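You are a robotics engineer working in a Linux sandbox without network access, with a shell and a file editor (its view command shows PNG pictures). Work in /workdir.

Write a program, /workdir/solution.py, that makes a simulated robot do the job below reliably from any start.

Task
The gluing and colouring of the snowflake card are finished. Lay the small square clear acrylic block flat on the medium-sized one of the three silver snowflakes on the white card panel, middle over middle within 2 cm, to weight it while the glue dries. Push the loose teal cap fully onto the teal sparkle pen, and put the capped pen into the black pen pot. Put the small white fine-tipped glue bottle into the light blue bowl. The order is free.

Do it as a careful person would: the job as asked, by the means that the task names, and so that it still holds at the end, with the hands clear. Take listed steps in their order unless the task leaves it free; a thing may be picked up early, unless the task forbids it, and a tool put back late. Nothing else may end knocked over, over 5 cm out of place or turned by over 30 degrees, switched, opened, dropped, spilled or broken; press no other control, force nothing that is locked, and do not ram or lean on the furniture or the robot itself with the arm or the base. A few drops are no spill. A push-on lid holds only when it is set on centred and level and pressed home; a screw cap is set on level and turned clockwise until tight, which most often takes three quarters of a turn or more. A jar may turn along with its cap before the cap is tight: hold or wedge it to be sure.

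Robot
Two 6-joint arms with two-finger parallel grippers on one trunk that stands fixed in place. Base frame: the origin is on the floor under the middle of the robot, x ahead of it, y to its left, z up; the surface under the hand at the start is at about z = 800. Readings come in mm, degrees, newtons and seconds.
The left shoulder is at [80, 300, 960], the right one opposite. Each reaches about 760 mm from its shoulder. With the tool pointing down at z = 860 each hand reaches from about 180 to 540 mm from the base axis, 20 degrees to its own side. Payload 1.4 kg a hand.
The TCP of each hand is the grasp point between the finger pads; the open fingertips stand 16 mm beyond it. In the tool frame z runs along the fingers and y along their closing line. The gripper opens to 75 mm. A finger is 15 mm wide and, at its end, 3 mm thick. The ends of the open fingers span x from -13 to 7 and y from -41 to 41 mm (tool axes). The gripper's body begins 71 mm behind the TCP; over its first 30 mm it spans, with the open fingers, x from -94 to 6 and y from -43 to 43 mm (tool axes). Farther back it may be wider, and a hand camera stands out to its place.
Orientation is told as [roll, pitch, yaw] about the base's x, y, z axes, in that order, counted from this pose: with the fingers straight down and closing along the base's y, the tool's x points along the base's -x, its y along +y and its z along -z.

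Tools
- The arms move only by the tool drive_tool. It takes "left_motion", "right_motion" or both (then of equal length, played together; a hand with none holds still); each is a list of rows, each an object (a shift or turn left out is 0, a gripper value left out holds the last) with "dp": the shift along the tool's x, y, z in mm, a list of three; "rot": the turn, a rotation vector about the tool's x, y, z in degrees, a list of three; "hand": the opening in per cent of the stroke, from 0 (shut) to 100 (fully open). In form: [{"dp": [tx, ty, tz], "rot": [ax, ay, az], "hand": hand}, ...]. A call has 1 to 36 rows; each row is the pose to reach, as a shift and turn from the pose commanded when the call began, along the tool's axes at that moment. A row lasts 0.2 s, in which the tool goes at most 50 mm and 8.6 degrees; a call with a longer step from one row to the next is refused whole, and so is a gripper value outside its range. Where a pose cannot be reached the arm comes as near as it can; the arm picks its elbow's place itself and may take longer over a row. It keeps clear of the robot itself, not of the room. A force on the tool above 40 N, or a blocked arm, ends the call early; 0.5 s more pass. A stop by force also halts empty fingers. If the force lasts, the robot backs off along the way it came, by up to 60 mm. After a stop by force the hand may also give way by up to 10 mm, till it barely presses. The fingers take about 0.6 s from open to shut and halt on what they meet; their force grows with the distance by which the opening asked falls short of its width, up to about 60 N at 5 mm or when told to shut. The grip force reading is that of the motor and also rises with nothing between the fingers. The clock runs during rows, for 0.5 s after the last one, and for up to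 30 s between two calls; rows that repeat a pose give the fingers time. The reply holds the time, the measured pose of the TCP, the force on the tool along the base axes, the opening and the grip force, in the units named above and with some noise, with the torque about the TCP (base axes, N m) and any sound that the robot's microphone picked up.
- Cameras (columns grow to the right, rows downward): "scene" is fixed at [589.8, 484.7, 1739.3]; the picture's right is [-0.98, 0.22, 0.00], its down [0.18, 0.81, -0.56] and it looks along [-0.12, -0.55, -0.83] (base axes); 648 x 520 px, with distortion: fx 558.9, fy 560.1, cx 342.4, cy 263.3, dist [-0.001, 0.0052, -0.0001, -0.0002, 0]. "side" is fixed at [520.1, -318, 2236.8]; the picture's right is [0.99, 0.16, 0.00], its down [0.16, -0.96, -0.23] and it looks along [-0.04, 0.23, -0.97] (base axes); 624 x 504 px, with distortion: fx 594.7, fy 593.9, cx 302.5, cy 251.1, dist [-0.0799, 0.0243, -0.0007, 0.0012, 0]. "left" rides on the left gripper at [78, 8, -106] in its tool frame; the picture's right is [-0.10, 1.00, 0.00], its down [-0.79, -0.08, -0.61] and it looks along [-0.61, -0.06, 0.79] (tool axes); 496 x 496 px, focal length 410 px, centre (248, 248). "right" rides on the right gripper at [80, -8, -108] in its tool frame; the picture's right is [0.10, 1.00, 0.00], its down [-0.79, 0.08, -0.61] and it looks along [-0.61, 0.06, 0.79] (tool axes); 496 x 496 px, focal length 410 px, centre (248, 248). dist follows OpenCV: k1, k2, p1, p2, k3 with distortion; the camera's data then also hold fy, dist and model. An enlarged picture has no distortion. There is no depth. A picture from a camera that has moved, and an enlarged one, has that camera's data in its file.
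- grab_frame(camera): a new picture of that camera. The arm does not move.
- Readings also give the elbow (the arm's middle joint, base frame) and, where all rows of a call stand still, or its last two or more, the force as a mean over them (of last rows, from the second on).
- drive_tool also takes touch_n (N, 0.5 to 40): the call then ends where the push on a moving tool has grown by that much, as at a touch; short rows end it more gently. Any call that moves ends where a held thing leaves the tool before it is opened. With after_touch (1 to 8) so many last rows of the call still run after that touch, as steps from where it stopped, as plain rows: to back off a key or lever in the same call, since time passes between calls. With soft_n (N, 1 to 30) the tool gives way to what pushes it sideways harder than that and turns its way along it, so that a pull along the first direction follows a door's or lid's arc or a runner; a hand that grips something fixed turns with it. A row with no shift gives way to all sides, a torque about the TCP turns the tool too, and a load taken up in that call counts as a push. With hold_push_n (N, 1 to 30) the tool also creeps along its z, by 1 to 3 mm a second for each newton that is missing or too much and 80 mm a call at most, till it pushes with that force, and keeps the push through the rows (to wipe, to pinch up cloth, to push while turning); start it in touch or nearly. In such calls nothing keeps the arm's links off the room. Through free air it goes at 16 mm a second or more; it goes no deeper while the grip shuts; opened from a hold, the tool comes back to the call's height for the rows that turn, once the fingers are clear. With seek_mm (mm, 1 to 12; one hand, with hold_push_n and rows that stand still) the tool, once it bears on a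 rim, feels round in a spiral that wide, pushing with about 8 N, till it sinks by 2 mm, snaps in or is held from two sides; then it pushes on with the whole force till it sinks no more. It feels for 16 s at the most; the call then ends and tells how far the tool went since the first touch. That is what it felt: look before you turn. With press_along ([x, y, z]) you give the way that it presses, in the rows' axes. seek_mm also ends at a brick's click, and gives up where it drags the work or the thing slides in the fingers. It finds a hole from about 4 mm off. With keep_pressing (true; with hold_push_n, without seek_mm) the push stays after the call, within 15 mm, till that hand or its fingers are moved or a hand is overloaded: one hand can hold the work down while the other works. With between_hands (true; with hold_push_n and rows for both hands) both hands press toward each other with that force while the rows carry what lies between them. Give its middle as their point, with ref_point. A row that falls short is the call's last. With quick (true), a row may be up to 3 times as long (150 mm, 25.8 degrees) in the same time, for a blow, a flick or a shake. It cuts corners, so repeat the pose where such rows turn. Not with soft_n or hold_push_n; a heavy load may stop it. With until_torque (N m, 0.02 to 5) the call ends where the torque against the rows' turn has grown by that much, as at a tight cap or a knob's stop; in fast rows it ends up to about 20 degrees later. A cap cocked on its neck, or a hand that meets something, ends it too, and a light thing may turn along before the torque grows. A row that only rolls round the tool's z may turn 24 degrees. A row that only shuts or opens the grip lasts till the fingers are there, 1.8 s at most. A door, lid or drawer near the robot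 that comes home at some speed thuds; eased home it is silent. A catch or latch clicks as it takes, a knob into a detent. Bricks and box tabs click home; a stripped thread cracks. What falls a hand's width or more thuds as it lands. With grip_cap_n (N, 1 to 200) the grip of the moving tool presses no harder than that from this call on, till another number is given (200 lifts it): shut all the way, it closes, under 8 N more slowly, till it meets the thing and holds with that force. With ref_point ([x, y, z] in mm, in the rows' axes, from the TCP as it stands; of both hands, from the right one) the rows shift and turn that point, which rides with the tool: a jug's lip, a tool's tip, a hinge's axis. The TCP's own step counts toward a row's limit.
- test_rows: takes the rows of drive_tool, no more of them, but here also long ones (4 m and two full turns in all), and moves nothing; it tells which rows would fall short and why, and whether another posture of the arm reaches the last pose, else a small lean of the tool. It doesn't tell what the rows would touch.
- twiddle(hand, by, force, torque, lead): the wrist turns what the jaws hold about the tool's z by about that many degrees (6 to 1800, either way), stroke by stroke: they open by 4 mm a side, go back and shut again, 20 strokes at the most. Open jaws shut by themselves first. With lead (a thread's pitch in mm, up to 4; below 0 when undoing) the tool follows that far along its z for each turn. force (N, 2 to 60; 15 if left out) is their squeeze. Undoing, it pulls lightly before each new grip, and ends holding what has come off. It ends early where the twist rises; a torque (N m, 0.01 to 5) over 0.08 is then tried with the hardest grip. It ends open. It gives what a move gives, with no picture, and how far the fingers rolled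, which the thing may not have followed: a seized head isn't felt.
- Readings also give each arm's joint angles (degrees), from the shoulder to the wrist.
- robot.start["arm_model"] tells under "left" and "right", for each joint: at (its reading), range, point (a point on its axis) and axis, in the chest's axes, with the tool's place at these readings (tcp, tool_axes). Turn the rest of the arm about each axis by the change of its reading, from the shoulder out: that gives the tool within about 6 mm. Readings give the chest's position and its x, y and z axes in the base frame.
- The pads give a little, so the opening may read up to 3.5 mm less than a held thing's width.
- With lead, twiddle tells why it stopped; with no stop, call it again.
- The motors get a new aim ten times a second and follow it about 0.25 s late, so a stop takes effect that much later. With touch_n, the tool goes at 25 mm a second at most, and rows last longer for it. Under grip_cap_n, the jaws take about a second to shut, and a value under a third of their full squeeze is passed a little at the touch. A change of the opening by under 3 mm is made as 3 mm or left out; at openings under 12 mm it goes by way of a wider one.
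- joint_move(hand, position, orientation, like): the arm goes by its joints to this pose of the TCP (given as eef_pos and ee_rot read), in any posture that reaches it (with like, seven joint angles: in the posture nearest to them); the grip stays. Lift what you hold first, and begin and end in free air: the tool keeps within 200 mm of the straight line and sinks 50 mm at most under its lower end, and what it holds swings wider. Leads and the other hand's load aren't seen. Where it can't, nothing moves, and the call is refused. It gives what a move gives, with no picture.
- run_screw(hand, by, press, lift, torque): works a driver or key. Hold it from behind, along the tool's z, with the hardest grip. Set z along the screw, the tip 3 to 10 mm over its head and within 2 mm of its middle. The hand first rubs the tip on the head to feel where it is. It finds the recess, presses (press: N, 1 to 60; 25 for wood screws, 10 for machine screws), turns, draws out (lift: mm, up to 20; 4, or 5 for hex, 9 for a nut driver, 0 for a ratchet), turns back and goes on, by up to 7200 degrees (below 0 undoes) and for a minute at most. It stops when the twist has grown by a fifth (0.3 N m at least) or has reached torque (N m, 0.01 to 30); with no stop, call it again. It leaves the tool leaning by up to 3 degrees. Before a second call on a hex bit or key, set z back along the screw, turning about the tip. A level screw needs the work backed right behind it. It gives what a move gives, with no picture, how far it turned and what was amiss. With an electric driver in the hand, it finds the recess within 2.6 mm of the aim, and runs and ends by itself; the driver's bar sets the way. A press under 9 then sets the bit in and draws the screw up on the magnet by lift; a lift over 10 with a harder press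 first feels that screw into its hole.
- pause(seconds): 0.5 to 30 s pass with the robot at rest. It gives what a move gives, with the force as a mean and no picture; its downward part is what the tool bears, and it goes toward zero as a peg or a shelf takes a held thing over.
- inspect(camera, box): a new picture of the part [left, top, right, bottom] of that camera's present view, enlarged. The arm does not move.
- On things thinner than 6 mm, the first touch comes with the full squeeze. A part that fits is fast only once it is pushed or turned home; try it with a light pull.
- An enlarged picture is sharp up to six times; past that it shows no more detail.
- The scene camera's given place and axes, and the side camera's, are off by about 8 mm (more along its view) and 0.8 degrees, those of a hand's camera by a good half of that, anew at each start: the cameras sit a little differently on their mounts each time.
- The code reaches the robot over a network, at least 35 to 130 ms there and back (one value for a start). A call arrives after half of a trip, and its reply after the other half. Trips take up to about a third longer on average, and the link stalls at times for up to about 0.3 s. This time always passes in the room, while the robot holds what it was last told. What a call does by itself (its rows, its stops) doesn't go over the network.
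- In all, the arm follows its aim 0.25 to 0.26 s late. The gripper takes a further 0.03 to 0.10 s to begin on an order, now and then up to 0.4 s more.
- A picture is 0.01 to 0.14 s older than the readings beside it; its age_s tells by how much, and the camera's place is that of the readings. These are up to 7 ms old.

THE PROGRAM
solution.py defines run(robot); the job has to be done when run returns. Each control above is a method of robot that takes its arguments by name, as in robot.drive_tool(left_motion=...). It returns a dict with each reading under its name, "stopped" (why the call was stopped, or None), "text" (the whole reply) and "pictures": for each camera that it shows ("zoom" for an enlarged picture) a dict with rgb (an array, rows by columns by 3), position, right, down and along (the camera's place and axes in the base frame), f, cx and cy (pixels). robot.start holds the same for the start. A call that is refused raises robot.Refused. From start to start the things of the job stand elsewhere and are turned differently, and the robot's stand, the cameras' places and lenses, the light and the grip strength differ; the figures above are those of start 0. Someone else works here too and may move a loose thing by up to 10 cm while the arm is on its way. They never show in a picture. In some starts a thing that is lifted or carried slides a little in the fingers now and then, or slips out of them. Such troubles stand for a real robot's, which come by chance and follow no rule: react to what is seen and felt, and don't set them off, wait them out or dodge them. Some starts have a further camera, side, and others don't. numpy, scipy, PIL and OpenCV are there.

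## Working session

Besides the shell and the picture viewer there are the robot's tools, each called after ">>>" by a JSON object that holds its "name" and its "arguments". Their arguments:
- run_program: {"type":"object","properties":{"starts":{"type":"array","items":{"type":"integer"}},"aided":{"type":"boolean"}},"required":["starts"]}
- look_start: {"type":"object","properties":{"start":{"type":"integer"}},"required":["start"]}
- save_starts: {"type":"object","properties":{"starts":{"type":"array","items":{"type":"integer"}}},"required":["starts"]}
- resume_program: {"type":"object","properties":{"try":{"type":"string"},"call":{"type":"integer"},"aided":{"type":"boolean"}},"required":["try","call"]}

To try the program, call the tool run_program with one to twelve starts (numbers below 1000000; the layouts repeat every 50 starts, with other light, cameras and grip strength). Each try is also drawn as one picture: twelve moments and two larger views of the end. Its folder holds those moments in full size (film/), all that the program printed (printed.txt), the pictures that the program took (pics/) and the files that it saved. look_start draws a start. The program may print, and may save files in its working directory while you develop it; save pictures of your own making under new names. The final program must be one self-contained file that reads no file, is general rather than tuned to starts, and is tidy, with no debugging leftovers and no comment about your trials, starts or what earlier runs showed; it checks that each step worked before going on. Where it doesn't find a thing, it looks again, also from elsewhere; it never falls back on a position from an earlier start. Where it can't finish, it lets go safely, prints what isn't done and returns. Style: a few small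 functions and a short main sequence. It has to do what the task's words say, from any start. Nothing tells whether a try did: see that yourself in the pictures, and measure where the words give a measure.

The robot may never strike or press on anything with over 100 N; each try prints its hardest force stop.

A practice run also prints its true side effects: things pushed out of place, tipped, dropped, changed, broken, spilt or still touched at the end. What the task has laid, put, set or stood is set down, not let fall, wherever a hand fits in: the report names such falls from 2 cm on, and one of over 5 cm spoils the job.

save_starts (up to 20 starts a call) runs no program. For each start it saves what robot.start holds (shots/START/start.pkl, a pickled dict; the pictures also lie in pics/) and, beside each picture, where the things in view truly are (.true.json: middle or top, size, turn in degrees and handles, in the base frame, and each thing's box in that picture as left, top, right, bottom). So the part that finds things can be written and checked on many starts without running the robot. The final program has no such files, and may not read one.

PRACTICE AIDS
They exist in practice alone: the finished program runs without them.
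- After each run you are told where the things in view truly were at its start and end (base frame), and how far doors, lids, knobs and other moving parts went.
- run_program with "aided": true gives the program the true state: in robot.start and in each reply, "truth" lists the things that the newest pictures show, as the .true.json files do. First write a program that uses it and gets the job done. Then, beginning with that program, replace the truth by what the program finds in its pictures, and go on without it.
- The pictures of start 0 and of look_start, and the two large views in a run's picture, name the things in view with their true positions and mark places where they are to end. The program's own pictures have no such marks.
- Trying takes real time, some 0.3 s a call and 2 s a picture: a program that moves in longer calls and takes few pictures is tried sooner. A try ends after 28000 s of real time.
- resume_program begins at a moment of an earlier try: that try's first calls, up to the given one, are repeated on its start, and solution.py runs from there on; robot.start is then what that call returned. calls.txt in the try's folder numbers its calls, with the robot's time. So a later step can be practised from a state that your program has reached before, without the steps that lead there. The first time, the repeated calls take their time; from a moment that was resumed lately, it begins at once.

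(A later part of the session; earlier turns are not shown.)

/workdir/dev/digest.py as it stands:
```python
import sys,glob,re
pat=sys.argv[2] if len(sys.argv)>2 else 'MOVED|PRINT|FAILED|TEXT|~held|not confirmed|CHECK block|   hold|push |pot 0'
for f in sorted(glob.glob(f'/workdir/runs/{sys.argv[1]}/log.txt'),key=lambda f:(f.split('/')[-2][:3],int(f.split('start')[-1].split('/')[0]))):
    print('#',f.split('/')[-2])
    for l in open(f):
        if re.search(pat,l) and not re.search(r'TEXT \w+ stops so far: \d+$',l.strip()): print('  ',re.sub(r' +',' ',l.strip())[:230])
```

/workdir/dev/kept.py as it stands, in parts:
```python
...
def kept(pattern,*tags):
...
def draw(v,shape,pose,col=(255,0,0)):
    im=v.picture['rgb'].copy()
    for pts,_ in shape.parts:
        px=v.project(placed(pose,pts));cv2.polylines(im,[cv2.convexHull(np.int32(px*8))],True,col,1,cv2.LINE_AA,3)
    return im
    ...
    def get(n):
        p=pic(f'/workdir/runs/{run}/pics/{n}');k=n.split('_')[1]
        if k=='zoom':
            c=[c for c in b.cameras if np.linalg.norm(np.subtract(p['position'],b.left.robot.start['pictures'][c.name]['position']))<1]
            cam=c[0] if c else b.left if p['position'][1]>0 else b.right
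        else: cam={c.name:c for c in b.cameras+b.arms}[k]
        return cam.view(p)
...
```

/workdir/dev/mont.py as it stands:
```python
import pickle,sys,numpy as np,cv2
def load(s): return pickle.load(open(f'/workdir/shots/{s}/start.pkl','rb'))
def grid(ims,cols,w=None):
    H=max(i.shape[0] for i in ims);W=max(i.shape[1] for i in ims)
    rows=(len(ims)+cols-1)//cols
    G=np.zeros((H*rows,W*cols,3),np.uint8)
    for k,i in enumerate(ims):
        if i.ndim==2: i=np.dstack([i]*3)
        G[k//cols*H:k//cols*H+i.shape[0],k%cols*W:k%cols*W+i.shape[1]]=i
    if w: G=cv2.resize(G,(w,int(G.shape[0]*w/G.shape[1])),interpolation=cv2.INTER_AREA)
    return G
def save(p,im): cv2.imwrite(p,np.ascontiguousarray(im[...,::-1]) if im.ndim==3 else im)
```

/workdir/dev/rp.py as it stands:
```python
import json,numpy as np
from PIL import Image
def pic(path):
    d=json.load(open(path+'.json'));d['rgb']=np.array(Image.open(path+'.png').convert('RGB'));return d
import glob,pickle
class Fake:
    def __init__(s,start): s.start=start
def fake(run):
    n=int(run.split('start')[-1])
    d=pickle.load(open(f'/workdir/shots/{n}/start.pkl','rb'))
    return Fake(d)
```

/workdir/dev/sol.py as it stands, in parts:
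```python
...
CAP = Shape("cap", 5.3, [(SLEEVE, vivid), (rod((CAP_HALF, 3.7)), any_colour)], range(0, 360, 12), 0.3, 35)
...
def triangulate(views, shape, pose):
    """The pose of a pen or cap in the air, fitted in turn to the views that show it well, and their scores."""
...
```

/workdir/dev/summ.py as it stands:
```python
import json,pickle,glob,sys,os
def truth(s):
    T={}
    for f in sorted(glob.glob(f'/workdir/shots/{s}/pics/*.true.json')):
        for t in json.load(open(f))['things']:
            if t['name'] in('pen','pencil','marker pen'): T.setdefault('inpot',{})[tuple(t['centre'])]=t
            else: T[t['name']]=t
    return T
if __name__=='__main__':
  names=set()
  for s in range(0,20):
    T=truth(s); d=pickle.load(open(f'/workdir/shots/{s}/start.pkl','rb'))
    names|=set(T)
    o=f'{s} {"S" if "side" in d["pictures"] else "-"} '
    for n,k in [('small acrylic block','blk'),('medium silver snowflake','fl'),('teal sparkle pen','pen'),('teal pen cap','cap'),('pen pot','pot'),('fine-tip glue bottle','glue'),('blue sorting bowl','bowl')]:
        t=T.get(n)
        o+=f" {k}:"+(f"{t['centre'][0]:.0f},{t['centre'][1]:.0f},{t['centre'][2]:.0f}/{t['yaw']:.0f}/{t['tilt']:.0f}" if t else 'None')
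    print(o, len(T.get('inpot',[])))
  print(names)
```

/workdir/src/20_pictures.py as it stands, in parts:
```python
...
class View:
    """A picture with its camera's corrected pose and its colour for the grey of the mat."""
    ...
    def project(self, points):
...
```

>>> {"name": "run_program", "arguments": {"starts": [79,80,81,82,83,84,85,86,87,88,89,122], "aided": true}}

```text
start 79: the program ran to its end; ended at 510 s after 325 calls; force stops 0; side effects: none; picture: runs/047_start79/film.png
truly, at the start (base frame, mm): small acrylic block middle [521.0, -43.0, 805.0], turned -5.0 degrees; medium silver snowflake middle [727.0, 3.0, 804.0], turned -88.0 degrees; teal sparkle pen middle [495.0, 99.0, 806.0], turned -90.0 degrees; pen pot middle [446.0, 286.0, 849.0], turned 162.0 degrees; fine-tip glue bottle middle [575.0, -120.0, 812.0], turned -90.0 degrees; blue sorting bowl middle [443.0, -253.0, 821.0], turned -157.0 degrees; pen middle [420.0, 296.0, 875.0], turned -16.0 degrees; pencil middle [422.0, 265.0, 889.0], turned 43.0 degrees; pen middle [439.0, 314.0, 875.0], turned -78.0 degrees; pen middle [451.0, 258.0, 875.0], turned 98.0 degrees; marker pen middle [461.0, 279.0, 871.0], turned -92.0 degrees; pencil middle [470.0, 308.0, 889.0], turned -136.0 degrees; silver sparkle pen middle [664.0, -368.0, 806.0], turned 95.0 degrees; glue nozzle middle [615.0, -120.0, 812.0], turned -90.0 degrees; silver pen cap middle [669.0, -424.0, 806.0], turned 95.0 degrees; teal pen cap middle [560.0, 130.0, 820.0], turned -90.0 degrees
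truly, at the end (base frame, mm): small acrylic block middle [729.0, -1.0, 809.0], turned 66.0 degrees; medium silver snowflake middle [728.0, 2.0, 804.0], turned -88.0 degrees; teal sparkle pen middle [449.0, 287.0, 874.0], turned -53.0 degrees; pen pot middle [446.0, 286.0, 849.0], turned 162.0 degrees; fine-tip glue bottle middle [442.0, -253.0, 827.0], turned -50.0 degrees; blue sorting bowl middle [443.0, -253.0, 821.0], turned -157.0 degrees; teal pen cap middle [449.0, 287.0, 929.0], turned -85.0 degrees; pencil middle [422.0, 265.0, 889.0], turned 43.0 degrees; pen middle [420.0, 296.0, 875.0], turned -16.0 degrees; pen middle [439.0, 314.0, 874.0], turned -78.0 degrees; pencil middle [470.0, 308.0, 889.0], turned -136.0 degrees; pen middle [451.0, 258.0, 875.0], turned 98.0 degrees; marker pen middle [462.0, 278.0, 871.0], turned -97.0 degrees; glue nozzle middle [471.0, -229.0, 839.0], turned -50.0 degrees

start 80: the program ran to its end; ended at 400 s after 282 calls; force stops 0; side effects: none; picture: runs/047_start80/film.png
truly, at the start (base frame, mm): small acrylic block middle [442.0, -58.0, 805.0], turned 5.0 degrees; medium silver snowflake middle [677.0, -47.0, 804.0], turned -88.0 degrees; teal sparkle pen middle [445.0, 49.0, 806.0], turned -90.0 degrees; pen pot middle [398.0, 298.0, 849.0], turned -87.0 degrees; fine-tip glue bottle middle [525.0, -170.0, 812.0], turned -90.0 degrees; blue sorting bowl middle [450.0, -348.0, 821.0], turned 49.0 degrees; pencil middle [427.0, 284.0, 889.0], turned 154.0 degrees; pen middle [422.0, 313.0, 875.0], turned -151.0 degrees; marker pen middle [399.0, 315.0, 871.0], turned 20.0 degrees; pen middle [399.0, 270.0, 875.0], turned 95.0 degrees; pen middle [375.0, 281.0, 875.0], turned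 33.0 degrees; pencil middle [369.0, 312.0, 889.0], turned -25.0 degrees; large acrylic block middle [605.0, 225.0, 806.0], turned -82.0 degrees; white background card middle [620.0, 350.0, 800.0], turned -94.0 degrees; glue nozzle middle [565.0, -170.0, 812.0], turned -90.0 degrees; teal pen cap middle [510.0, 80.0, 820.0], turned -90.0 degrees
truly, at the end (base frame, mm): small acrylic block middle [678.0, -46.0, 809.0], turned 22.0 degrees; medium silver snowflake middle [677.0, -47.0, 804.0], turned -88.0 degrees; teal sparkle pen middle [401.0, 290.0, 873.0], turned -17.0 degrees; pen pot middle [398.0, 298.0, 849.0], turned -87.0 degrees; fine-tip glue bottle middle [450.0, -349.0, 827.0], turned -90.0 degrees; blue sorting bowl middle [450.0, -348.0, 821.0], turned 49.0 degrees; teal pen cap middle [401.0, 290.0, 929.0], turned -3.0 degrees; pencil middle [369.0, 312.0, 889.0], turned -25.0 degrees; pen middle [375.0, 281.0, 875.0], turned 33.0 degrees; pencil middle [427.0, 284.0, 889.0], turned 154.0 degrees; pen middle [399.0, 270.0, 875.0], turned 95.0 degrees; marker pen middle [399.0, 315.0, 871.0], turned 20.0 degrees; pen middle [422.0, 313.0, 875.0], turned -151.0 degrees; glue nozzle middle [488.0, -349.0, 839.0], turned -90.0 degrees; silver sparkle pen middle [614.0, -418.0, 806.0], turned 95.0 degrees; large acrylic block middle [605.0, 225.0, 806.0], turned -82.0 degrees

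start 81: the program ran to its end; ended at 395 s after 286 calls; force stops 0; side effects: none; picture: runs/047_start81/film.png
truly, at the start (base frame, mm): small acrylic block middle [400.0, 87.0, 805.0], turned -86.0 degrees; medium silver snowflake middle [677.0, 103.0, 804.0], turned -88.0 degrees; teal sparkle pen middle [445.0, 199.0, 806.0], turned -90.0 degrees; pen pot middle [443.0, 497.0, 849.0], turned -86.0 degrees; fine-tip glue bottle middle [525.0, -20.0, 812.0], turned -90.0 degrees; blue sorting bowl middle [468.0, -171.0, 821.0], turned -76.0 degrees; teal pen cap middle [510.0, 230.0, 820.0], turned -90.0 degrees; pen middle [444.0, 469.0, 875.0], turned 96.0 degrees; pen middle [420.0, 480.0, 875.0], turned 34.0 degrees; pencil middle [472.0, 483.0, 889.0], turned 155.0 degrees; pencil middle [414.0, 510.0, 889.0], turned -24.0 degrees; marker pen middle [444.0, 514.0, 871.0], turned 21.0 degrees; pen middle [467.0, 512.0, 875.0], turned -150.0 degrees; silver sparkle pen middle [614.0, -268.0, 806.0], turned 95.0 degrees; large acrylic block middle [605.0, 375.0, 806.0], turned -82.0 degrees; silver pen cap middle [619.0, -324.0, 806.0], turned 95.0 degrees
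truly, at the end (base frame, mm): small acrylic block middle [679.0, 103.0, 809.0], turned -108.0 degrees; medium silver snowflake middle [676.0, 103.0, 804.0], turned -88.0 degrees; teal sparkle pen middle [450.0, 492.0, 873.0], turned 24.0 degrees; pen pot middle [443.0, 497.0, 849.0], turned -86.0 degrees; fine-tip glue bottle middle [469.0, -173.0, 828.0], turned -90.0 degrees; blue sorting bowl middle [468.0, -171.0, 821.0], turned -76.0 degrees; teal pen cap middle [450.0, 492.0, 929.0], turned 34.0 degrees; pen middle [420.0, 480.0, 875.0], turned 34.0 degrees; pencil middle [414.0, 510.0, 889.0], turned -24.0 degrees; pen middle [444.0, 469.0, 875.0], turned 96.0 degrees; pencil middle [472.0, 483.0, 889.0], turned 155.0 degrees; marker pen middle [444.0, 514.0, 871.0], turned 21.0 degrees; pen middle [467.0, 512.0, 875.0], turned -150.0 degrees; glue nozzle middle [507.0, -173.0, 839.0], turned -90.0 degrees; large acrylic block middle [605.0, 375.0, 806.0], turned -82.0 degrees; medium snowflake die middle [595.0, -425.0, 800.0], turned -90.0 degrees

start 82: the program ran to its end; ended at 495 s after 363 calls; force stops 0; side effects: none; picture: runs/047_start82/film.png
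truly, at the start (base frame, mm): small acrylic block middle [468.0, -52.0, 805.0], turned 95.0 degrees; medium silver snowflake middle [727.0, 3.0, 804.0], turned -88.0 degrees; teal sparkle pen middle [495.0, 99.0, 806.0], turned -90.0 degrees; pen pot middle [508.0, 311.0, 849.0], turned -89.0 degrees; fine-tip glue bottle middle [575.0, -120.0, 812.0], turned -90.0 degrees; blue sorting bowl middle [473.0, -324.0, 821.0], turned 3.0 degrees; pencil middle [480.0, 326.0, 889.0], turned -27.0 degrees; pen middle [484.0, 295.0, 875.0], turned 31.0 degrees; pen middle [508.0, 283.0, 875.0], turned 93.0 degrees; marker pen middle [510.0, 328.0, 871.0], turned 18.0 degrees; pen middle [532.0, 325.0, 875.0], turned -153.0 degrees; pencil middle [536.0, 296.0, 889.0], turned 152.0 degrees; silver sparkle pen middle [664.0, -368.0, 806.0], turned 95.0 degrees; glue nozzle middle [615.0, -120.0, 812.0], turned -90.0 degrees; silver pen cap middle [669.0, -424.0, 806.0], turned 95.0 degrees; teal pen cap middle [560.0, 130.0, 820.0], turned -90.0 degrees
truly, at the end (base frame, mm): small acrylic block middle [719.0, 4.0, 809.0], turned 65.0 degrees; medium silver snowflake middle [727.0, 2.0, 804.0], turned -88.0 degrees; teal sparkle pen middle [511.0, 302.0, 873.0], turned -3.0 degrees; pen pot middle [508.0, 311.0, 849.0], turned -89.0 degrees; fine-tip glue bottle middle [472.0, -325.0, 827.0], turned -89.0 degrees; blue sorting bowl middle [473.0, -324.0, 821.0], turned 3.0 degrees; pencil middle [480.0, 326.0, 889.0], turned -27.0 degrees; teal pen cap middle [511.0, 302.0, 929.0], turned -52.0 degrees; pen middle [484.0, 295.0, 875.0], turned 31.0 degrees; pen middle [508.0, 283.0, 875.0], turned 93.0 degrees; marker pen middle [510.0, 328.0, 871.0], turned 18.0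 degrees; pencil middle [536.0, 296.0, 889.0], turned 152.0 degrees; pen middle [532.0, 325.0, 875.0], turned -153.0 degrees; glue nozzle middle [510.0, -325.0, 839.0], turned -89.0 degrees

start 83: the program ran to its end; ended at 489 s after 333 calls; force stops 0; side effects: none; picture: runs/047_start83/film.png
truly, at the start (base frame, mm): small acrylic block middle [584.0, -53.0, 805.0], turned -15.0 degrees; medium silver snowflake middle [727.0, 3.0, 804.0], turned -88.0 degrees; teal sparkle pen middle [495.0, 99.0, 806.0], turned -90.0 degrees; pen pot middle [520.0, 251.0, 849.0], turned 130.0 degrees; fine-tip glue bottle middle [575.0, -120.0, 812.0], turned -90.0 degrees; blue sorting bowl middle [541.0, -339.0, 821.0], turned 139.0 degrees; pencil middle [489.0, 245.0, 889.0], turned 11.0 degrees; pen middle [502.0, 273.0, 875.0], turned -48.0 degrees; pen middle [510.0, 225.0, 875.0], turned 66.0 degrees; pen middle [528.0, 278.0, 875.0], turned -110.0 degrees; marker pen middle [529.0, 237.0, 871.0], turned -123.0 degrees; pencil middle [551.0, 257.0, 889.0], turned -168.0 degrees; silver sparkle pen middle [664.0, -368.0, 806.0], turned 95.0 degrees; glue nozzle middle [615.0, -120.0, 812.0], turned -90.0 degrees; teal pen cap middle [560.0, 130.0, 820.0], turned -90.0 degrees; silver pen cap middle [669.0, -424.0, 806.0], turned 95.0 degrees
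truly, at the end (base frame, mm): small acrylic block middle [724.0, 4.0, 809.0], turned -22.0 degrees; medium silver snowflake middle [727.0, 2.0, 804.0], turned -88.0 degrees; teal sparkle pen middle [522.0, 256.0, 873.0], turned -57.0 degrees; pen pot middle [520.0, 251.0, 849.0], turned 130.0 degrees; fine-tip glue bottle middle [544.0, -339.0, 828.0], turned -90.0 degrees; blue sorting bowl middle [541.0, -339.0, 821.0], turned 139.0 degrees; pencil middle [489.0, 245.0, 889.0], turned 11.0 degrees; teal pen cap middle [522.0, 256.0, 929.0], turned -174.0 degrees; pen middle [502.0, 273.0, 875.0], turned -47.0 degrees; pen middle [528.0, 278.0, 874.0], turned -110.0 degrees; pen middle [510.0, 225.0, 875.0], turned 66.0 degrees; pencil middle [551.0, 257.0, 889.0], turned -167.0 degrees; marker pen middle [529.0, 237.0, 871.0], turned -123.0 degrees; glue nozzle middle [582.0, -339.0, 840.0], turned -90.0 degrees

start 84: the program ran to its end; ended at 525 s after 339 calls; force stops 0; side effects: none; picture: runs/047_start84/film.png
truly, at the start (base frame, mm): small acrylic block middle [469.0, -6.0, 805.0], turned -131.0 degrees; medium silver snowflake middle [627.0, 53.0, 804.0], turned -88.0 degrees; teal sparkle pen middle [395.0, 149.0, 806.0], turned -90.0 degrees; pen pot middle [393.0, 289.0, 849.0], turned 154.0 degrees; fine-tip glue bottle middle [475.0, -70.0, 812.0], turned -90.0 degrees; blue sorting bowl middle [441.0, -226.0, 821.0], turned -95.0 degrees; pencil middle [419.0, 307.0, 889.0], turned -144.0 degrees; large acrylic block middle [555.0, 325.0, 806.0], turned -82.0 degrees; marker pen middle [407.0, 280.0, 871.0], turned -99.0 degrees; pen middle [390.0, 318.0, 875.0], turned -86.0 degrees; pen middle [394.0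, 261.0, 875.0], turned 90.0 degrees; pen middle [368.0, 302.0, 875.0], turned -24.0 degrees; teal pen cap middle [460.0, 180.0, 820.0], turned -90.0 degrees; pencil middle [367.0, 271.0, 889.0], turned 35.0 degrees; cream note card middle [655.0, 325.0, 800.0], turned -87.0 degrees; white background card middle [570.0, 450.0, 800.0], turned -94.0 degrees
truly, at the end (base frame, mm): small acrylic block middle [629.0, 53.0, 809.0], turned -115.0 degrees; medium silver snowflake middle [626.0, 53.0, 804.0], turned -88.0 degrees; teal sparkle pen middle [396.0, 290.0, 873.0], turned -14.0 degrees; pen pot middle [393.0, 289.0, 849.0], turned 154.0 degrees; fine-tip glue bottle middle [441.0, -227.0, 827.0], turned -50.0 degrees; blue sorting bowl middle [441.0, -226.0, 821.0], turned -95.0 degrees; teal pen cap middle [396.0, 290.0, 929.0], turned -171.0 degrees; pencil middle [367.0, 271.0, 889.0], turned 35.0 degrees; pen middle [368.0, 302.0, 875.0], turned -24.0 degrees; pen middle [390.0, 318.0, 874.0], turned -86.0 degrees; pencil middle [419.0, 307.0, 889.0], turned -144.0 degrees; pen middle [394.0, 261.0, 875.0], turned 90.0 degrees; marker pen middle [408.0, 279.0, 871.0], turned -104.0 degrees; glue nozzle middle [470.0, -203.0, 839.0], turned -50.0 degrees; silver sparkle pen middle [564.0, -318.0, 806.0], turned 95.0 degrees; large acrylic block middle [555.0, 325.0, 806.0], turned -82.0 degrees

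start 85: the program ran to its end; ended at 383 s after 270 calls; force stops 0; side effects: none; picture: runs/047_start85/film.png
truly, at the start (base frame, mm): small acrylic block middle [475.0, 0.0, 805.0], turned 60.0 degrees; medium silver snowflake middle [727.0, 53.0, 804.0], turned -88.0 degrees; teal sparkle pen middle [495.0, 149.0, 806.0], turned -90.0 degrees; pen pot middle [493.0, 300.0, 849.0], turned -169.0 degrees; fine-tip glue bottle middle [575.0, -70.0, 812.0], turned -90.0 degrees; blue sorting bowl middle [516.0, -286.0, 821.0], turned -44.0 degrees; pen middle [465.0, 296.0, 875.0], turned 13.0 degrees; pen middle [473.0, 321.0, 875.0], turned -49.0 degrees; pencil middle [483.0, 270.0, 889.0], turned 72.0 degrees; pencil middle [503.0, 330.0, 889.0], turned -107.0 degrees; marker pen middle [510.0, 301.0, 871.0], turned -63.0 degrees; pen middle [511.0, 278.0, 875.0], turned 127.0 degrees; silver sparkle pen middle [664.0, -318.0, 806.0], turned 95.0 degrees; teal pen cap middle [560.0, 180.0, 820.0], turned -90.0 degrees; silver pen cap middle [669.0, -374.0, 806.0], turned 95.0 degrees; gold sparkle pen middle [701.0, -322.0, 806.0], turned 98.0 degrees
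truly, at the end (base frame, mm): small acrylic block middle [728.0, 50.0, 809.0], turned 69.0 degrees; medium silver snowflake middle [727.0, 53.0, 804.0], turned -88.0 degrees; teal sparkle pen middle [488.0, 300.0, 873.0], turned -3.0 degrees; pen pot middle [493.0, 300.0, 849.0], turned -169.0 degrees; fine-tip glue bottle middle [518.0, -285.0, 828.0], turned -89.0 degrees; blue sorting bowl middle [516.0, -286.0, 821.0], turned -44.0 degrees; teal pen cap middle [488.0, 300.0, 929.0], turned -132.0 degrees; pen middle [465.0, 296.0, 875.0], turned 13.0 degrees; pen middle [473.0, 321.0, 875.0], turned -49.0 degrees; pencil middle [483.0, 270.0, 889.0], turned 72.0 degrees; pencil middle [503.0, 330.0, 889.0], turned -107.0 degrees; pen middle [511.0, 278.0, 875.0], turned 127.0 degrees; marker pen middle [510.0, 301.0, 871.0], turned -62.0 degrees; glue nozzle middle [556.0, -285.0, 840.0], turned -89.0 degrees

start 86: the program ran to its end; ended at 479 s after 327 calls; force stops 0; side effects: none; picture: runs/047_start86/film.png
truly, at the start (base frame, mm): small acrylic block middle [511.0, -67.0, 805.0], turned -3.0 degrees; medium silver snowflake middle [727.0, 3.0, 804.0], turned -88.0 degrees; teal sparkle pen middle [495.0, 99.0, 806.0], turned -90.0 degrees; pen pot middle [459.0, 303.0, 849.0], turned 176.0 degrees; fine-tip glue bottle middle [575.0, -120.0, 812.0], turned -90.0 degrees; blue sorting bowl middle [413.0, -255.0, 821.0], turned 165.0 degrees; pen middle [431.0, 306.0, 875.0], turned -2.0 degrees; pencil middle [441.0, 276.0, 889.0], turned 57.0 degrees; pen middle [445.0, 328.0, 875.0], turned -64.0 degrees; pen middle [471.0, 277.0, 875.0], turned 112.0 degrees; marker pen middle [475.0, 300.0, 871.0], turned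 -77.0 degrees; pencil middle [476.0, 330.0, 889.0], turned -122.0 degrees; silver sparkle pen middle [664.0, -368.0, 806.0], turned 95.0 degrees; glue nozzle middle [615.0, -120.0, 812.0], turned -90.0 degrees; silver pen cap middle [669.0, -424.0, 806.0], turned 95.0 degrees; teal pen cap middle [560.0, 130.0, 820.0], turned -90.0 degrees
truly, at the end (base frame, mm): small acrylic block middle [721.0, 4.0, 809.0], turned -24.0 degrees; medium silver snowflake middle [727.0, 3.0, 804.0], turned -88.0 degrees; teal sparkle pen middle [458.0, 306.0, 873.0], turned -37.0 degrees; pen pot middle [459.0, 303.0, 849.0], turned 176.0 degrees; fine-tip glue bottle middle [414.0, -254.0, 828.0], turned -40.0 degrees; blue sorting bowl middle [413.0, -255.0, 821.0], turned 165.0 degrees; teal pen cap middle [458.0, 306.0, 929.0], turned -87.0 degrees; pen middle [431.0, 306.0, 875.0], turned -2.0 degrees; pencil middle [441.0, 276.0, 889.0], turned 57.0 degrees; pen middle [445.0, 328.0, 875.0], turned -64.0 degrees; pencil middle [476.0, 330.0, 889.0], turned -122.0 degrees; pen middle [471.0, 277.0, 875.0], turned 112.0 degrees; marker pen middle [475.0, 300.0, 871.0], turned -77.0 degrees; glue nozzle middle [438.0, -225.0, 840.0], turned -40.0 degrees

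start 87: the program ran to its end; ended at 413 s after 282 calls; force stops 0; side effects: none; picture: runs/047_start87/film.png
truly, at the start (base frame, mm): small acrylic block middle [465.0, -12.0, 805.0], turned 15.0 degrees; medium silver snowflake middle [727.0, 3.0, 804.0], turned -88.0 degrees; teal sparkle pen middle [495.0, 99.0, 806.0], turned -90.0 degrees; pen pot middle [430.0, 299.0, 849.0], turned -129.0 degrees; fine-tip glue bottle middle [575.0, -120.0, 812.0], turned -90.0 degrees; blue sorting bowl middle [459.0, -268.0, 821.0], turned 54.0 degrees; pen middle [401.0, 302.0, 875.0], turned -9.0 degrees; pen middle [412.0, 278.0, 875.0], turned 53.0 degrees; pencil middle [418.0, 329.0, 889.0], turned -67.0 degrees; marker pen middle [442.0, 311.0, 871.0], turned -22.0 degrees; pencil middle [442.0, 269.0, 889.0], turned 112.0 degrees; pen middle [458.0, 294.0, 875.0], turned 167.0 degrees; silver sparkle pen middle [664.0, -368.0, 806.0], turned 95.0 degrees; glue nozzle middle [615.0, -120.0, 812.0], turned -90.0 degrees; silver pen cap middle [669.0, -424.0, 806.0], turned 95.0 degrees; teal pen cap middle [560.0, 130.0, 820.0], turned -90.0 degrees
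truly, at the end (base frame, mm): small acrylic block middle [723.0, -1.0, 809.0], turned 24.0 degrees; medium silver snowflake middle [728.0, 3.0, 804.0], turned -88.0 degrees; teal sparkle pen middle [436.0, 300.0, 873.0], turned 11.0 degrees; pen pot middle [431.0, 299.0, 849.0], turned -129.0 degrees; fine-tip glue bottle middle [464.0, -268.0, 828.0], turned -90.0 degrees; blue sorting bowl middle [459.0, -268.0, 821.0], turned 54.0 degrees; teal pen cap middle [436.0, 300.0, 929.0], turned -67.0 degrees; pencil middle [418.0, 329.0, 889.0], turned -66.0 degrees; pen middle [402.0, 303.0, 875.0], turned -10.0 degrees; pen middle [412.0, 278.0, 875.0], turned 57.0 degrees; pencil middle [442.0, 269.0, 889.0], turned 112.0 degrees; pen middle [459.0, 294.0, 875.0], turned 168.0 degrees; marker pen middle [455.0, 313.0, 871.0], turned -20.0 degrees; glue nozzle middle [502.0, -268.0, 841.0], turned -90.0 degrees

start 88: the program ran to its end; ended at 476 s after 320 calls; force stops 0; side effects: none; picture: runs/047_start88/film.png
truly, at the start (base frame, mm): small acrylic block middle [475.0, 40.0, 805.0], turned -114.0 degrees; medium silver snowflake middle [727.0, 103.0, 804.0], turned -88.0 degrees; teal sparkle pen middle [495.0, 199.0, 806.0], turned -90.0 degrees; pen pot middle [513.0, 330.0, 849.0], turned -7.0 degrees; fine-tip glue bottle middle [575.0, -20.0, 812.0], turned -90.0 degrees; blue sorting bowl middle [494.0, -270.0, 821.0], turned -168.0 degrees; pencil middle [494.0, 304.0, 889.0], turned 55.0 degrees; marker pen middle [497.0, 334.0, 871.0], turned 100.0 degrees; pen middle [503.0, 356.0, 875.0], turned -71.0 degrees; pen middle [525.0, 304.0, 875.0], turned 113.0 degrees; pencil middle [532.0, 356.0, 889.0], turned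 -126.0 degrees; pen middle [541.0, 326.0, 875.0], turned 175.0 degrees; teal pen cap middle [560.0, 230.0, 820.0], turned -90.0 degrees; silver sparkle pen middle [664.0, -268.0, 806.0], turned 95.0 degrees; silver pen cap middle [669.0, -324.0, 806.0], turned 95.0 degrees; medium snowflake die middle [645.0, -425.0, 800.0], turned -90.0 degrees
truly, at the end (base frame, mm): small acrylic block middle [726.0, 104.0, 809.0], turned -107.0 degrees; medium silver snowflake middle [728.0, 102.0, 804.0], turned -88.0 degrees; teal sparkle pen middle [516.0, 328.0, 873.0], turned -43.0 degrees; pen pot middle [513.0, 330.0, 849.0], turned -7.0 degrees; fine-tip glue bottle middle [499.0, -271.0, 828.0], turned -90.0 degrees; blue sorting bowl middle [494.0, -270.0, 821.0], turned -168.0 degrees; teal pen cap middle [516.0, 328.0, 929.0], turned -141.0 degrees; pencil middle [494.0, 304.0, 889.0], turned 55.0 degrees; pen middle [503.0, 356.0, 875.0], turned -71.0 degrees; marker pen middle [497.0, 334.0, 871.0], turned 100.0 degrees; pencil middle [532.0, 356.0, 889.0], turned -126.0 degrees; pen middle [525.0, 304.0, 875.0], turned 113.0 degrees; pen middle [541.0, 326.0, 875.0], turned 175.0 degrees; glue nozzle middle [537.0, -272.0, 841.0], turned -90.0 degrees

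start 89: the program ran to its end; ended at 789 s after 614 calls; force stops 0; side effects: none; picture: runs/047_start89/film.png
truly, at the start (base frame, mm): small acrylic block middle [440.0, 69.0, 805.0], turned -3.0 degrees; medium silver snowflake middle [627.0, 53.0, 804.0], turned -88.0 degrees; teal sparkle pen middle [395.0, 149.0, 806.0], turned -90.0 degrees; pen pot middle [437.0, 305.0, 849.0], turned 138.0 degrees; fine-tip glue bottle middle [475.0, -70.0, 812.0], turned -90.0 degrees; blue sorting bowl middle [324.0, -199.0, 821.0], turned -143.0 degrees; pencil middle [467.0, 315.0, 889.0], turned -160.0 degrees; marker pen middle [448.0, 292.0, 871.0], turned -115.0 degrees; pen middle [442.0, 333.0, 875.0], turned -102.0 degrees; pen middle [430.0, 278.0, 875.0], turned 74.0 degrees; pen middle [417.0, 324.0, 875.0], turned -40.0 degrees; large acrylic block middle [555.0, 325.0, 806.0], turned -82.0 degrees; pencil middle [407.0, 295.0, 889.0], turned 19.0 degrees; teal pen cap middle [460.0, 180.0, 820.0], turned -90.0 degrees; cream note card middle [655.0, 325.0, 800.0], turned -87.0 degrees; white background card middle [570.0, 450.0, 800.0], turned -94.0 degrees
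truly, at the end (base frame, mm): small acrylic block middle [626.0, 52.0, 809.0], turned -24.0 degrees; medium silver snowflake middle [626.0, 53.0, 804.0], turned -88.0 degrees; teal sparkle pen middle [434.0, 311.0, 873.0], turned -40.0 degrees; pen pot middle [437.0, 305.0, 849.0], turned 138.0 degrees; fine-tip glue bottle middle [322.0, -200.0, 827.0], turned -10.0 degrees; blue sorting bowl middle [324.0, -199.0, 821.0], turned -143.0 degrees; teal pen cap middle [434.0, 311.0, 929.0], turned -128.0 degrees; pencil middle [407.0, 295.0, 889.0], turned 19.0 degrees; pen middle [417.0, 324.0, 875.0], turned -40.0 degrees; pen middle [442.0, 333.0, 874.0], turned -102.0 degrees; pen middle [430.0, 278.0, 875.0], turned 74.0 degrees; pencil middle [467.0, 315.0, 889.0], turned -160.0 degrees; marker pen middle [448.0, 292.0, 871.0], turned -115.0 degrees; glue nozzle middle [328.0, -162.0, 839.0], turned -10.0 degrees; large acrylic block middle [555.0, 325.0, 806.0], turned -82.0 degrees; silver sparkle pen middle [564.0, -318.0, 806.0], turned 95.0 degrees

start 122: the program ran to its end; ended at 428 s after 308 calls; force stops 0; side effects: none; picture: runs/047_start122/film.png
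truly, at the start (base frame, mm): small acrylic block middle [399.0, 65.0, 805.0], turned -174.0 degrees; medium silver snowflake middle [627.0, 103.0, 804.0], turned -88.0 degrees; teal sparkle pen middle [395.0, 199.0, 806.0], turned -90.0 degrees; pen pot middle [435.0, 481.0, 849.0], turned 177.0 degrees; fine-tip glue bottle middle [475.0, -20.0, 812.0], turned -90.0 degrees; blue sorting bowl middle [367.0, -212.0, 821.0], turned -24.0 degrees; teal pen cap middle [460.0, 230.0, 820.0], turned -90.0 degrees; pencil middle [418.0, 454.0, 889.0], turned 58.0 degrees; pen middle [447.0, 455.0, 875.0], turned 113.0 degrees; pen middle [407.0, 484.0, 875.0], turned -1.0 degrees; marker pen middle [451.0, 478.0, 871.0], turned -77.0 degrees; silver sparkle pen middle [564.0, -268.0, 806.0], turned 95.0 degrees; silver pen cap middle [569.0, -324.0, 806.0], turned 95.0 degrees; large acrylic block middle [555.0, 375.0, 806.0], turned -82.0 degrees; pen middle [421.0, 506.0, 875.0], turned -63.0 degrees; medium snowflake die middle [545.0, -425.0, 800.0], turned -90.0 degrees
truly, at the end (base frame, mm): small acrylic block middle [628.0, 102.0, 809.0], turned 161.0 degrees; medium silver snowflake middle [627.0, 103.0, 804.0], turned -88.0 degrees; teal sparkle pen middle [434.0, 480.0, 873.0], turned -17.0 degrees; pen pot middle [435.0, 481.0, 849.0], turned 177.0 degrees; fine-tip glue bottle middle [367.0, -213.0, 827.0], turned -13.0 degrees; blue sorting bowl middle [367.0, -212.0, 821.0], turned -24.0 degrees; teal pen cap middle [434.0, 480.0, 929.0], turned -30.0 degrees; pencil middle [418.0, 454.0, 889.0], turned 58.0 degrees; pen middle [407.0, 484.0, 875.0], turned -1.0 degrees; pen middle [447.0, 455.0, 875.0], turned 113.0 degrees; pen middle [421.0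, 506.0, 875.0], turned -63.0 degrees; marker pen middle [451.0, 478.0, 871.0], turned -77.0 degrees; pencil middle [452.0, 508.0, 889.0], turned -121.0 degrees; glue nozzle middle [374.0, -176.0, 838.0], turned -13.0 degrees; large acrylic block middle [555.0, 375.0, 806.0], turned -82.0 degrees; medium snowflake die middle [545.0, -425.0, 800.0], turned -90.0 degrees
```

```bash
cd /workdir/dev; python3 digest.py '047_*' 'MOVED|PRINT|CRASH|TEXT|== set|~held|CHECK slid' | grep -v "joint 4 at its end" | sed 's/array//' | cut -c1-160
```

```text
# 047_start79
   TEXT left stopped in row 4 (left hand): the held thing left the tool; the commanded pose is now the measured one
   432s PRINT Setback: left hand: stopped in row 4 (left hand): the held thing left the tool; the commanded pose is now the measured one.
   CHECK slid False 0.64 (([-0.7, -3.8, 0.8]), 6)
   510s PRINT Done.
# 047_start80
   CHECK slid False 0.58 (([ 0. , 1.8, -1.4]), 0)
   400s PRINT Done.
# 047_start81
   ~held teal sparkle pen right off in tool by [ 4.3 2.7 -7.2] scene 237.6
   ~held teal sparkle pen right off in tool by [ 0.7 -1.5 -0.5] right 277.6
   CHECK slid False 0.49 (([ 0.2, -2.9, 1.2]), 0)
   394s PRINT Done.
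# 047_start82
   TEXT left stopped in row 4 (left hand): the held thing left the tool; the commanded pose is now the measured one
   392s PRINT Setback: left hand: stopped in row 4 (left hand): the held thing left the tool; the commanded pose is now the measured one.
   TEXT left stopped in row 4 (left hand): the held thing left the tool; the commanded pose is now the measured one
   429s PRINT Setback: left hand: stopped in row 4 (left hand): the held thing left the tool; the commanded pose is now the measured one.
   CHECK slid False 0.68 (([ 1.9, -1.1, -5.4]), 6)
   495s PRINT Done.
# 047_start83
   == set_down 253s [-15. -32. 109. 62. 80. -11.] [-14. -30. 109. 63. 80. -11.]
   253s PRINT Setback: the pen had to be moved first.
   CHECK slid False 0.55 (([ 2.6, -0.6, -4.1]), 6)
   488s PRINT Done.
# 047_start84
   == set_down 253s [-17. -32. 107. 62. 78. -10.] [-18. -33. 109. 61. 77. -11.]
   253s PRINT Setback: the pen had to be moved first.
   364s PRINT Setback: the cap is not seen in the left hand.
   CHECK slid False 0.58 (([-1.1, -1.2, 2.1]), 1)
   525s PRINT Done.
# 047_start85
   CHECK slid False 0.62 (([-1. , -3.4, 1.6]), 6)
   383s PRINT Done.
# 047_start86
   ~held small acrylic block left off in tool by [12. -4.6 5.3] left 404.4
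   CHECK slid True 0.25 (([12. , -4.6, 5.3]), 19)
   == set_down 428s [-15. -32. 108. 62. 81. -11.] [-16. -30. 109. 63. 80. -6.]
   428s PRINT Setback: the block had slid in the fingers.
   ~held small acrylic block left off in tool by [ 4.1 -2.1 -4.5] left 453.8
   CHECK slid False 0.58 (([ 3.6, -4. , -4.3]), 5)
   479s PRINT Done.
# 047_start87
   ~MOVED marker pen [442. 311. 871.] -> [455. 313. 871.] yaw -20.0 tilt 90 between 351s and 362s
   CHECK slid False 0.57 (([ 0.6, 4.8, -1. ]), 6)
   412s PRINT Done.
# 047_start88
   == set_down 244s [-17. -31. 108. 62. 75. -13.] [-14. -32. 109. 62. 81. -12.]
   244s PRINT Setback: the pen had to be moved first.
   CHECK slid False 0.64 (([ 2. , -3.4, -0.6]), 4)
   476s PRINT Done.
# 047_start89
   300s PRINT Setback: the cap is not seen in the left hand.
   ~held teal pen cap left off in tool by [-1.4 9.8 -6.4] right 358.6
   ~held teal pen cap left off in tool by [ 2.4 1.1 -5.4] right 360.4
   ~held teal pen cap left off in tool by [ 7.3 1.3 -18.8] right 371.0
   373s PRINT Setback: the cap is not seen in the left hand.
   == set_down 409s [-17. -32. 108. 62. 77. -12.] [15. 2. 74. 61. 99. 14.]
   == set_down 464s [-17. -31. 108. 62. 77. -12.] [-17. -32. 108. 62. 77. -10.]
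   ~held teal pen cap left off in tool by [ 2.6 -0.7 -1.4] left 549.1
   ~held teal pen cap left off in tool by [ 4.2 3.3 -8.2] right 591.1
   637s PRINT Setback: the cap does not snap on.
   ~held teal pen cap left off in tool by [ 2.3 1.6 -0.3] right 675.6
   CHECK slid False 0.55 (([ 1.8, -3. , -0.2]), 0)
   789s PRINT Done.
# 047_start122
   376s PRINT Setback: the left hand misses the block.
   ~MOVED small acrylic block [399. 65. 805.] -> [342. 44. 805.] yaw -166.0 tilt 0 between 365s and 387s
   CHECK slid False 0.59 (([ 1.4, -1.5, -0.8]), 1)
   428s PRINT Done.
```

```bash
cd /workdir; grep -v "joint 4 at its end" runs/047_start89/log.txt | awk '/== pass_pen/{p=1} p' | cut -c1-420 | head -75; echo; grep -v "joint 4 at its end" runs/047_start84/log.txt | awk '/== pass_pen/{p=1} p' | cut -c1-420 | head -22
```

```text
== pass_pen 242s [-16. -32. 108.  62.  78. -12.] [14.  3. 74. 61. 98. 14.]
242s inspect scene cap@[461.4 180.5 820. ]/0:0.37 -> cap@[461.4 180.5 820. ]/0:0.36 cpu0.0
242s best_grasp cap@[461.4 180.5 820. ]/0:0.36 -> left h30 p50 a0 cpu0.3
  confirm cap 0.58 [-0.5  0.   0. ]
  grip left 12.6 29.9 [454.4 178.2 837.9] [-2.5, 1.1, -0.1]
261s lift cap@[461.4 180.5 820. ]/0:0.36 left h30 p50 a0 -> left cpu0.7
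   hold cap [0.33, 0.53] [ 4.2 -2.7 12.2  0.   1.9 -0.8]
300s PRINT Setback: the cap is not seen in the left hand.
   hold cap [0.25, 0.18] [ 2.3 -4.9 -5.4  0.  -0.3  1.2]
   ~held teal pen cap left off in tool by [-1.4  9.8 -6.4] right 358.6
   hold cap [0.05, 0.53] [-2.5  6.6  6.5  0.   0.6 -0.8]
   ~held teal pen cap left off in tool by [ 2.4  1.1 -5.4] right 360.4
   hold cap [0.09, 0.45] [ 9.9 -5.1  9.9  0.  -0.2  0.3]
   ~held teal pen cap left off in tool by [  7.3   1.3 -18.8] right 371.0
   hold cap [0.06, 0.5] [ 6.  -3.4  6.2  0.   0.5  0.9]
373s PRINT Setback: the cap is not seen in the left hand.
409s inspect scene cap@[347.1 -20.  805.3]/0:1.00 ->  cpu0.1
409s inspect scene cap@[344.9   2.  820. ]/0:0.41 -> cap@[344.4   2.5 820. ]/0:0.51 cpu0.0
== set_down 409s [-17. -32. 108.  62.  77. -12.] [15.  2. 74. 61. 99. 14.]
  grip left 10.6 29.6 [ 407.7   18.9 1035.5] [-3.8, 3.0, 0.7]
== pass_pen 445s [15.  4. 73. 62. 99. 11.] [-17. -32. 108.  62.  78. -10.]
464s inspect scene pen@[335.1 -25.9 805.5]/0:1.00 -> pen@[334.8 -21.5 805.5]/-50:0.53 cpu0.5
464s inspect scene pen@[335.2 -21.6 805.5]/-50:0.47 -> pen@[334.9 -21.2 805.5]/-50:0.57 cpu0.5
== set_down 464s [-17. -31. 108.  62.  77. -12.] [-17. -32. 108.  62.  77. -10.]
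473s inspect scene pen@[334.9 -21.2 805.5]/-50:0.57 -> pen@[334.9 -21.2 805.5]/-50:0.56 cpu0.5
473s best_grasp pen@[334.9 -21.2 805.5]/-50:0.56 -> left h0 p90 a25 cpu0.1
  confirm pen 0.59 [-0.9 -2.8  0. ]
  grip left 10.6 28.6 [349.3 -43.6 819.3] [-6.7, 7.3, 4.1]
493s lift pen@[334.9 -21.2 805.5]/-50:0.56 left h0 p90 a25 -> left cpu0.4
  grip right 10.4 54.9 [ 372.4  -31.2 1029.6] [1.3, 0.1, 0.5]
== pass_pen 532s [-16. -32. 108.  62.  78. -12.] [15.  3. 73. 62. 99. 14.]
532s inspect scene cap@[344.4   2.5 820. ]/0:0.51 -> cap@[344.4   2.5 820. ]/0:0.51 cpu0.0
532s best_grasp cap@[344.4   2.5 820. ]/0:0.51 -> left h-90 p61 a0 cpu0.2
  confirm cap 0.69 [-1.  -3.5  0. ]
  grip left 10.6 30.5 [342.7   4.  839.7] [4.6, -3.2, 0.2]
   ~held teal pen cap left off in tool by [ 2.6 -0.7 -1.4] left 549.1
552s lift cap@[344.4   2.5 820. ]/0:0.51 left h-90 p61 a0 -> left cpu0.2
   ~held teal pen cap left off in tool by [ 4.2  3.3 -8.2] right 591.1
   hold cap [0.23, 0.21] [ 2.4  5.7 -4.8  0.  -1.5 -0.1]
   hold cap [0.07, 0.52] [-2.2 -5.1  6.9  0.   0.2  0.2]
  creep 81 63/0.6 58/0.7 54/0.9 52/4.4 50/5.2 48/2.3 45/0.6 40/5.1 37/0.6 34/0.9 27/6.6 24/4.9 20/8.9 68/2.8 66/2.2 63/2.4 60/0.7 55/1.4 53/10.0 50/5.8 48/1.7 35/12.3 60/9.4 59/3.6 58/2.0 54/1.8 50/1.3 69/3.9 68/2.5 65/3.8 63/2.1 59/0.5 55/1.7 54/2.1 52/1.2 47/2.2 44/1.2 40/0.7 35/1.3 27/5.8 23/5.0 23/4.9 17/7.9 69/2.6 67/1.7 63/0.9 59/1.1 54/1.0 51/11.0 48/7.0 46/0.6 42/1.4 38/1.4 34/1.6 30/0.7 26/0.5 21/1.1 16/0.5 
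637s PRINT Setback: the cap does not snap on.
   hold cap [0.33, 0.67] [-6.2  2.   0.4  0.  -0.7  5. ]
   ~held teal pen cap left off in tool by [ 2.3  1.6 -0.3] right 675.6
  creep 21 -5/3.3 67/0.8 65/2.3 62/2.7 60/3.6 57/1.6 59/5.7 56/5.7 54/2.2 51/2.6 47/0.8 43/2.2 39/3.4 37/0.8 33/1.7 28/1.9 25/1.0 21/2.8 18/2.5 12/0.8 8/1.4 ang [ 0.4 -2.4]
  push 15.0 ['stopped', 'text', 'time', 'chest position', 'chest axes', 'truth', 'pictures', 'arm_model', 'heard']
== cap_pen 711s [13. 36. 78. 63. 19. 75.] [-17. -32. 109.  61.  77. -10.]
719s inspect scene pen pot@[438.5 305.  898. ]/0:0.64 -> pen pot@[438.5 305.  898. ]/0:0.65 cpu0.1
  teal scene 0
  teal side 0
   hold pen [0.52, 0.48] [2.5 0.  4.1 0.  0.4 0.8]
726s inspect scene pen pot@[438.5 305.  898. ]/0:0.65 -> pen pot@[438.5 305.  898. ]/0:0.64 cpu0.1
  pot 5 est butt [ -5.8   7.6 137.4] true butt [ -8.    9.5 138.6] mid [ -8.   7. 208.]
  pot 13 est butt [-1.3  3.   9.6] true butt [-2.2  6.7 10.6] mid [-1.  3. 80.]
748s inspect scene pen pot@[438.5 305.  898. ]/0:0.65 -> pen pot@[438.5 305.  898. ]/0:0.54 cpu0.1
  teal scene 160
== put_pen_in_pot 748s [-16. -31. 108.  62.  78. -12.] [-17. -32. 109.  61.  77. -10.]
  flake [0. 0. 0.] 0.101
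748s inspect scene block@[442.4  69.  805. ]/-3:0.39 -> block@[442.4  69.  805. ]/-3:0.40 cpu0.1
748s best_grasp block@[442.4  69.  805. ]/-3:0.40 -> left h0 p52 a0 cpu0.4
  confirm block 0.49 [-1.5 -0.4  0. ]
  grip left 47.0 27.6 [434.2  68.8 818. ] [-0.3, -0.1, 1.0]
770s lift block@[442.4  69.  805. ]/-3:0.40 left h0 p52 a0 -> left cpu0.5
  flake [0. 0. 0.] 0.1
CHECK slid False 0.55 (array([ 1.8, -3. , -0.2]), 0)
  flake [ 49. -46.   0.] 0.042
CHECK block 0.56 seen [-0.9  0.2  5. ] true [ 0. -1.  5.]
== lay_block_on_flake 789s [-16. -32. 108.  62.  78. -12.] [-17. -32. 109.  61.  77. -10.]
789s PRINT Done.

== pass_pen 320s [-18. -32. 107.  62.  77. -10.] [15.  2. 74. 60. 99. 13.]
320s inspect scene cap@[460.7 180.6 820. ]/0:0.44 -> cap@[460.7 180.6 820. ]/0:0.43 cpu0.0
320s best_grasp cap@[460.7 180.6 820. ]/0:0.43 -> left h50 p50 a0 cpu0.3
  confirm cap 0.59 [-2.5 -2.5  0. ]
  grip left 12.6 29.6 [452.4 173.7 838.6] [-0.1, 0.2, 0.0]
340s lift cap@[460.7 180.6 820. ]/0:0.43 left h50 p50 a0 -> left cpu0.9
   hold cap [0.34, 0.53] [ 6.4 11.5  1.3  0.  -0.6 -1. ]
364s PRINT Setback: the cap is not seen in the left hand.
  creep 26 67/4.1 67/1.0 63/1.8 61/2.4 58/0.8 49/4.9 48/0.8 68/5.4 67/0.5 65/2.3 62/2.5 58/1.2 55/3.0 54/2.1 52/1.1 47/2.0 43/1.5 38/2.0 34/2.4 31/1.7 27/1.4 22/2.3 19/0.9 15/1.2 10/1.9 5/1.0 ang [0.8 1.6]
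  push 10.0 ['stopped', 'text', 'time', 'chest position', 'chest axes', 'truth', 'pictures', 'arm_model', 'heard']
   hold cap [0.1, 0.54] [ 6.6 12.3  1.8  0.  -0.8  6.3]
== cap_pen 444s [ 9. 32. 75. 66. 29. 59.] [-17. -33. 108.  61.  78. -11.]
451s inspect scene pen pot@[394.5 289.5 898. ]/0:0.59 -> pen pot@[394.5 289.5 898. ]/0:0.59 cpu0.1
  teal scene 7
  teal side 0
   hold pen [0.36, 0.63] [ 2.3 -0.7  4.8  0.   0.1 -0.2]
458s inspect scene pen pot@[394.5 289.5 898. ]/0:0.59 -> pen pot@[394.5 289.5 898. ]/0:0.59 cpu0.1
  pot 5 est butt [ -8.1   7.  136. ] true butt [ -2.    5.2 142.9] mid [ -2.   4. 211.]
  pot 13 est butt [-2.4  1.5  9.7] true butt [ 4.   1.  16.9] mid [ 4.  1. 85.]
483s inspect scene pen pot@[394.5 289.5 898. ]/0:0.59 -> pen pot@[394.5 289.5 898. ]/0:0.60 cpu0.1
  teal scene 216
== put_pen_in_pot 483s [-17. -32. 107.  62.  77. -10.] [-17. -33. 109.  61.  78. -11.]
```

```bash
cd /workdir/dev; cat > k47.py <<'E'
from kept import *
ims=[]
for pat in ('047_start89','047_start84'):
  for run,tag,vs,T,name,pose in kept(pat,'tri'):
    if name!='cap': continue
    t=T.get('teal pen cap');p,s=triangulate(vs,CAP,pose)
    print(run,pose[0],'->',p[0],np.round(s,2).tolist(),t and (t['centre'],t['yaw'],t['tilt']))
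    for v in vs:
        im=draw(v,CAP,pose);v2=View({**v.picture,'rgb':im},v.pose,v.grey);im=draw(v2,CAP,p,(255,255,0))
        c=v.project(pose[0]).astype(int).clip(80,416);ims.append(cv2.resize(im[c[1]-80:c[1]+80,c[0]-80:c[0]+80],(400,400),interpolation=cv2.INTER_CUBIC))
save('/workdir/v/k47.png',grid(ims[:12],4))
E
timeout 200 python3 k47.py; ls ../runs/047_start89/pics | wc -l
```

```text
047_start89 [ 431.4    7.6 1032.5] -> [ 434.6    2.9 1037.7] [0.25, 0.18] ([429.0, 13.0, 1035.0], -25.0, 94)
047_start89 [ 424.5   48.9 1025.1] -> [ 427.2   45.  1031.3] [0.23, 0.21] ([420.0, 56.0, 1030.0], -20.0, 89)
476
```

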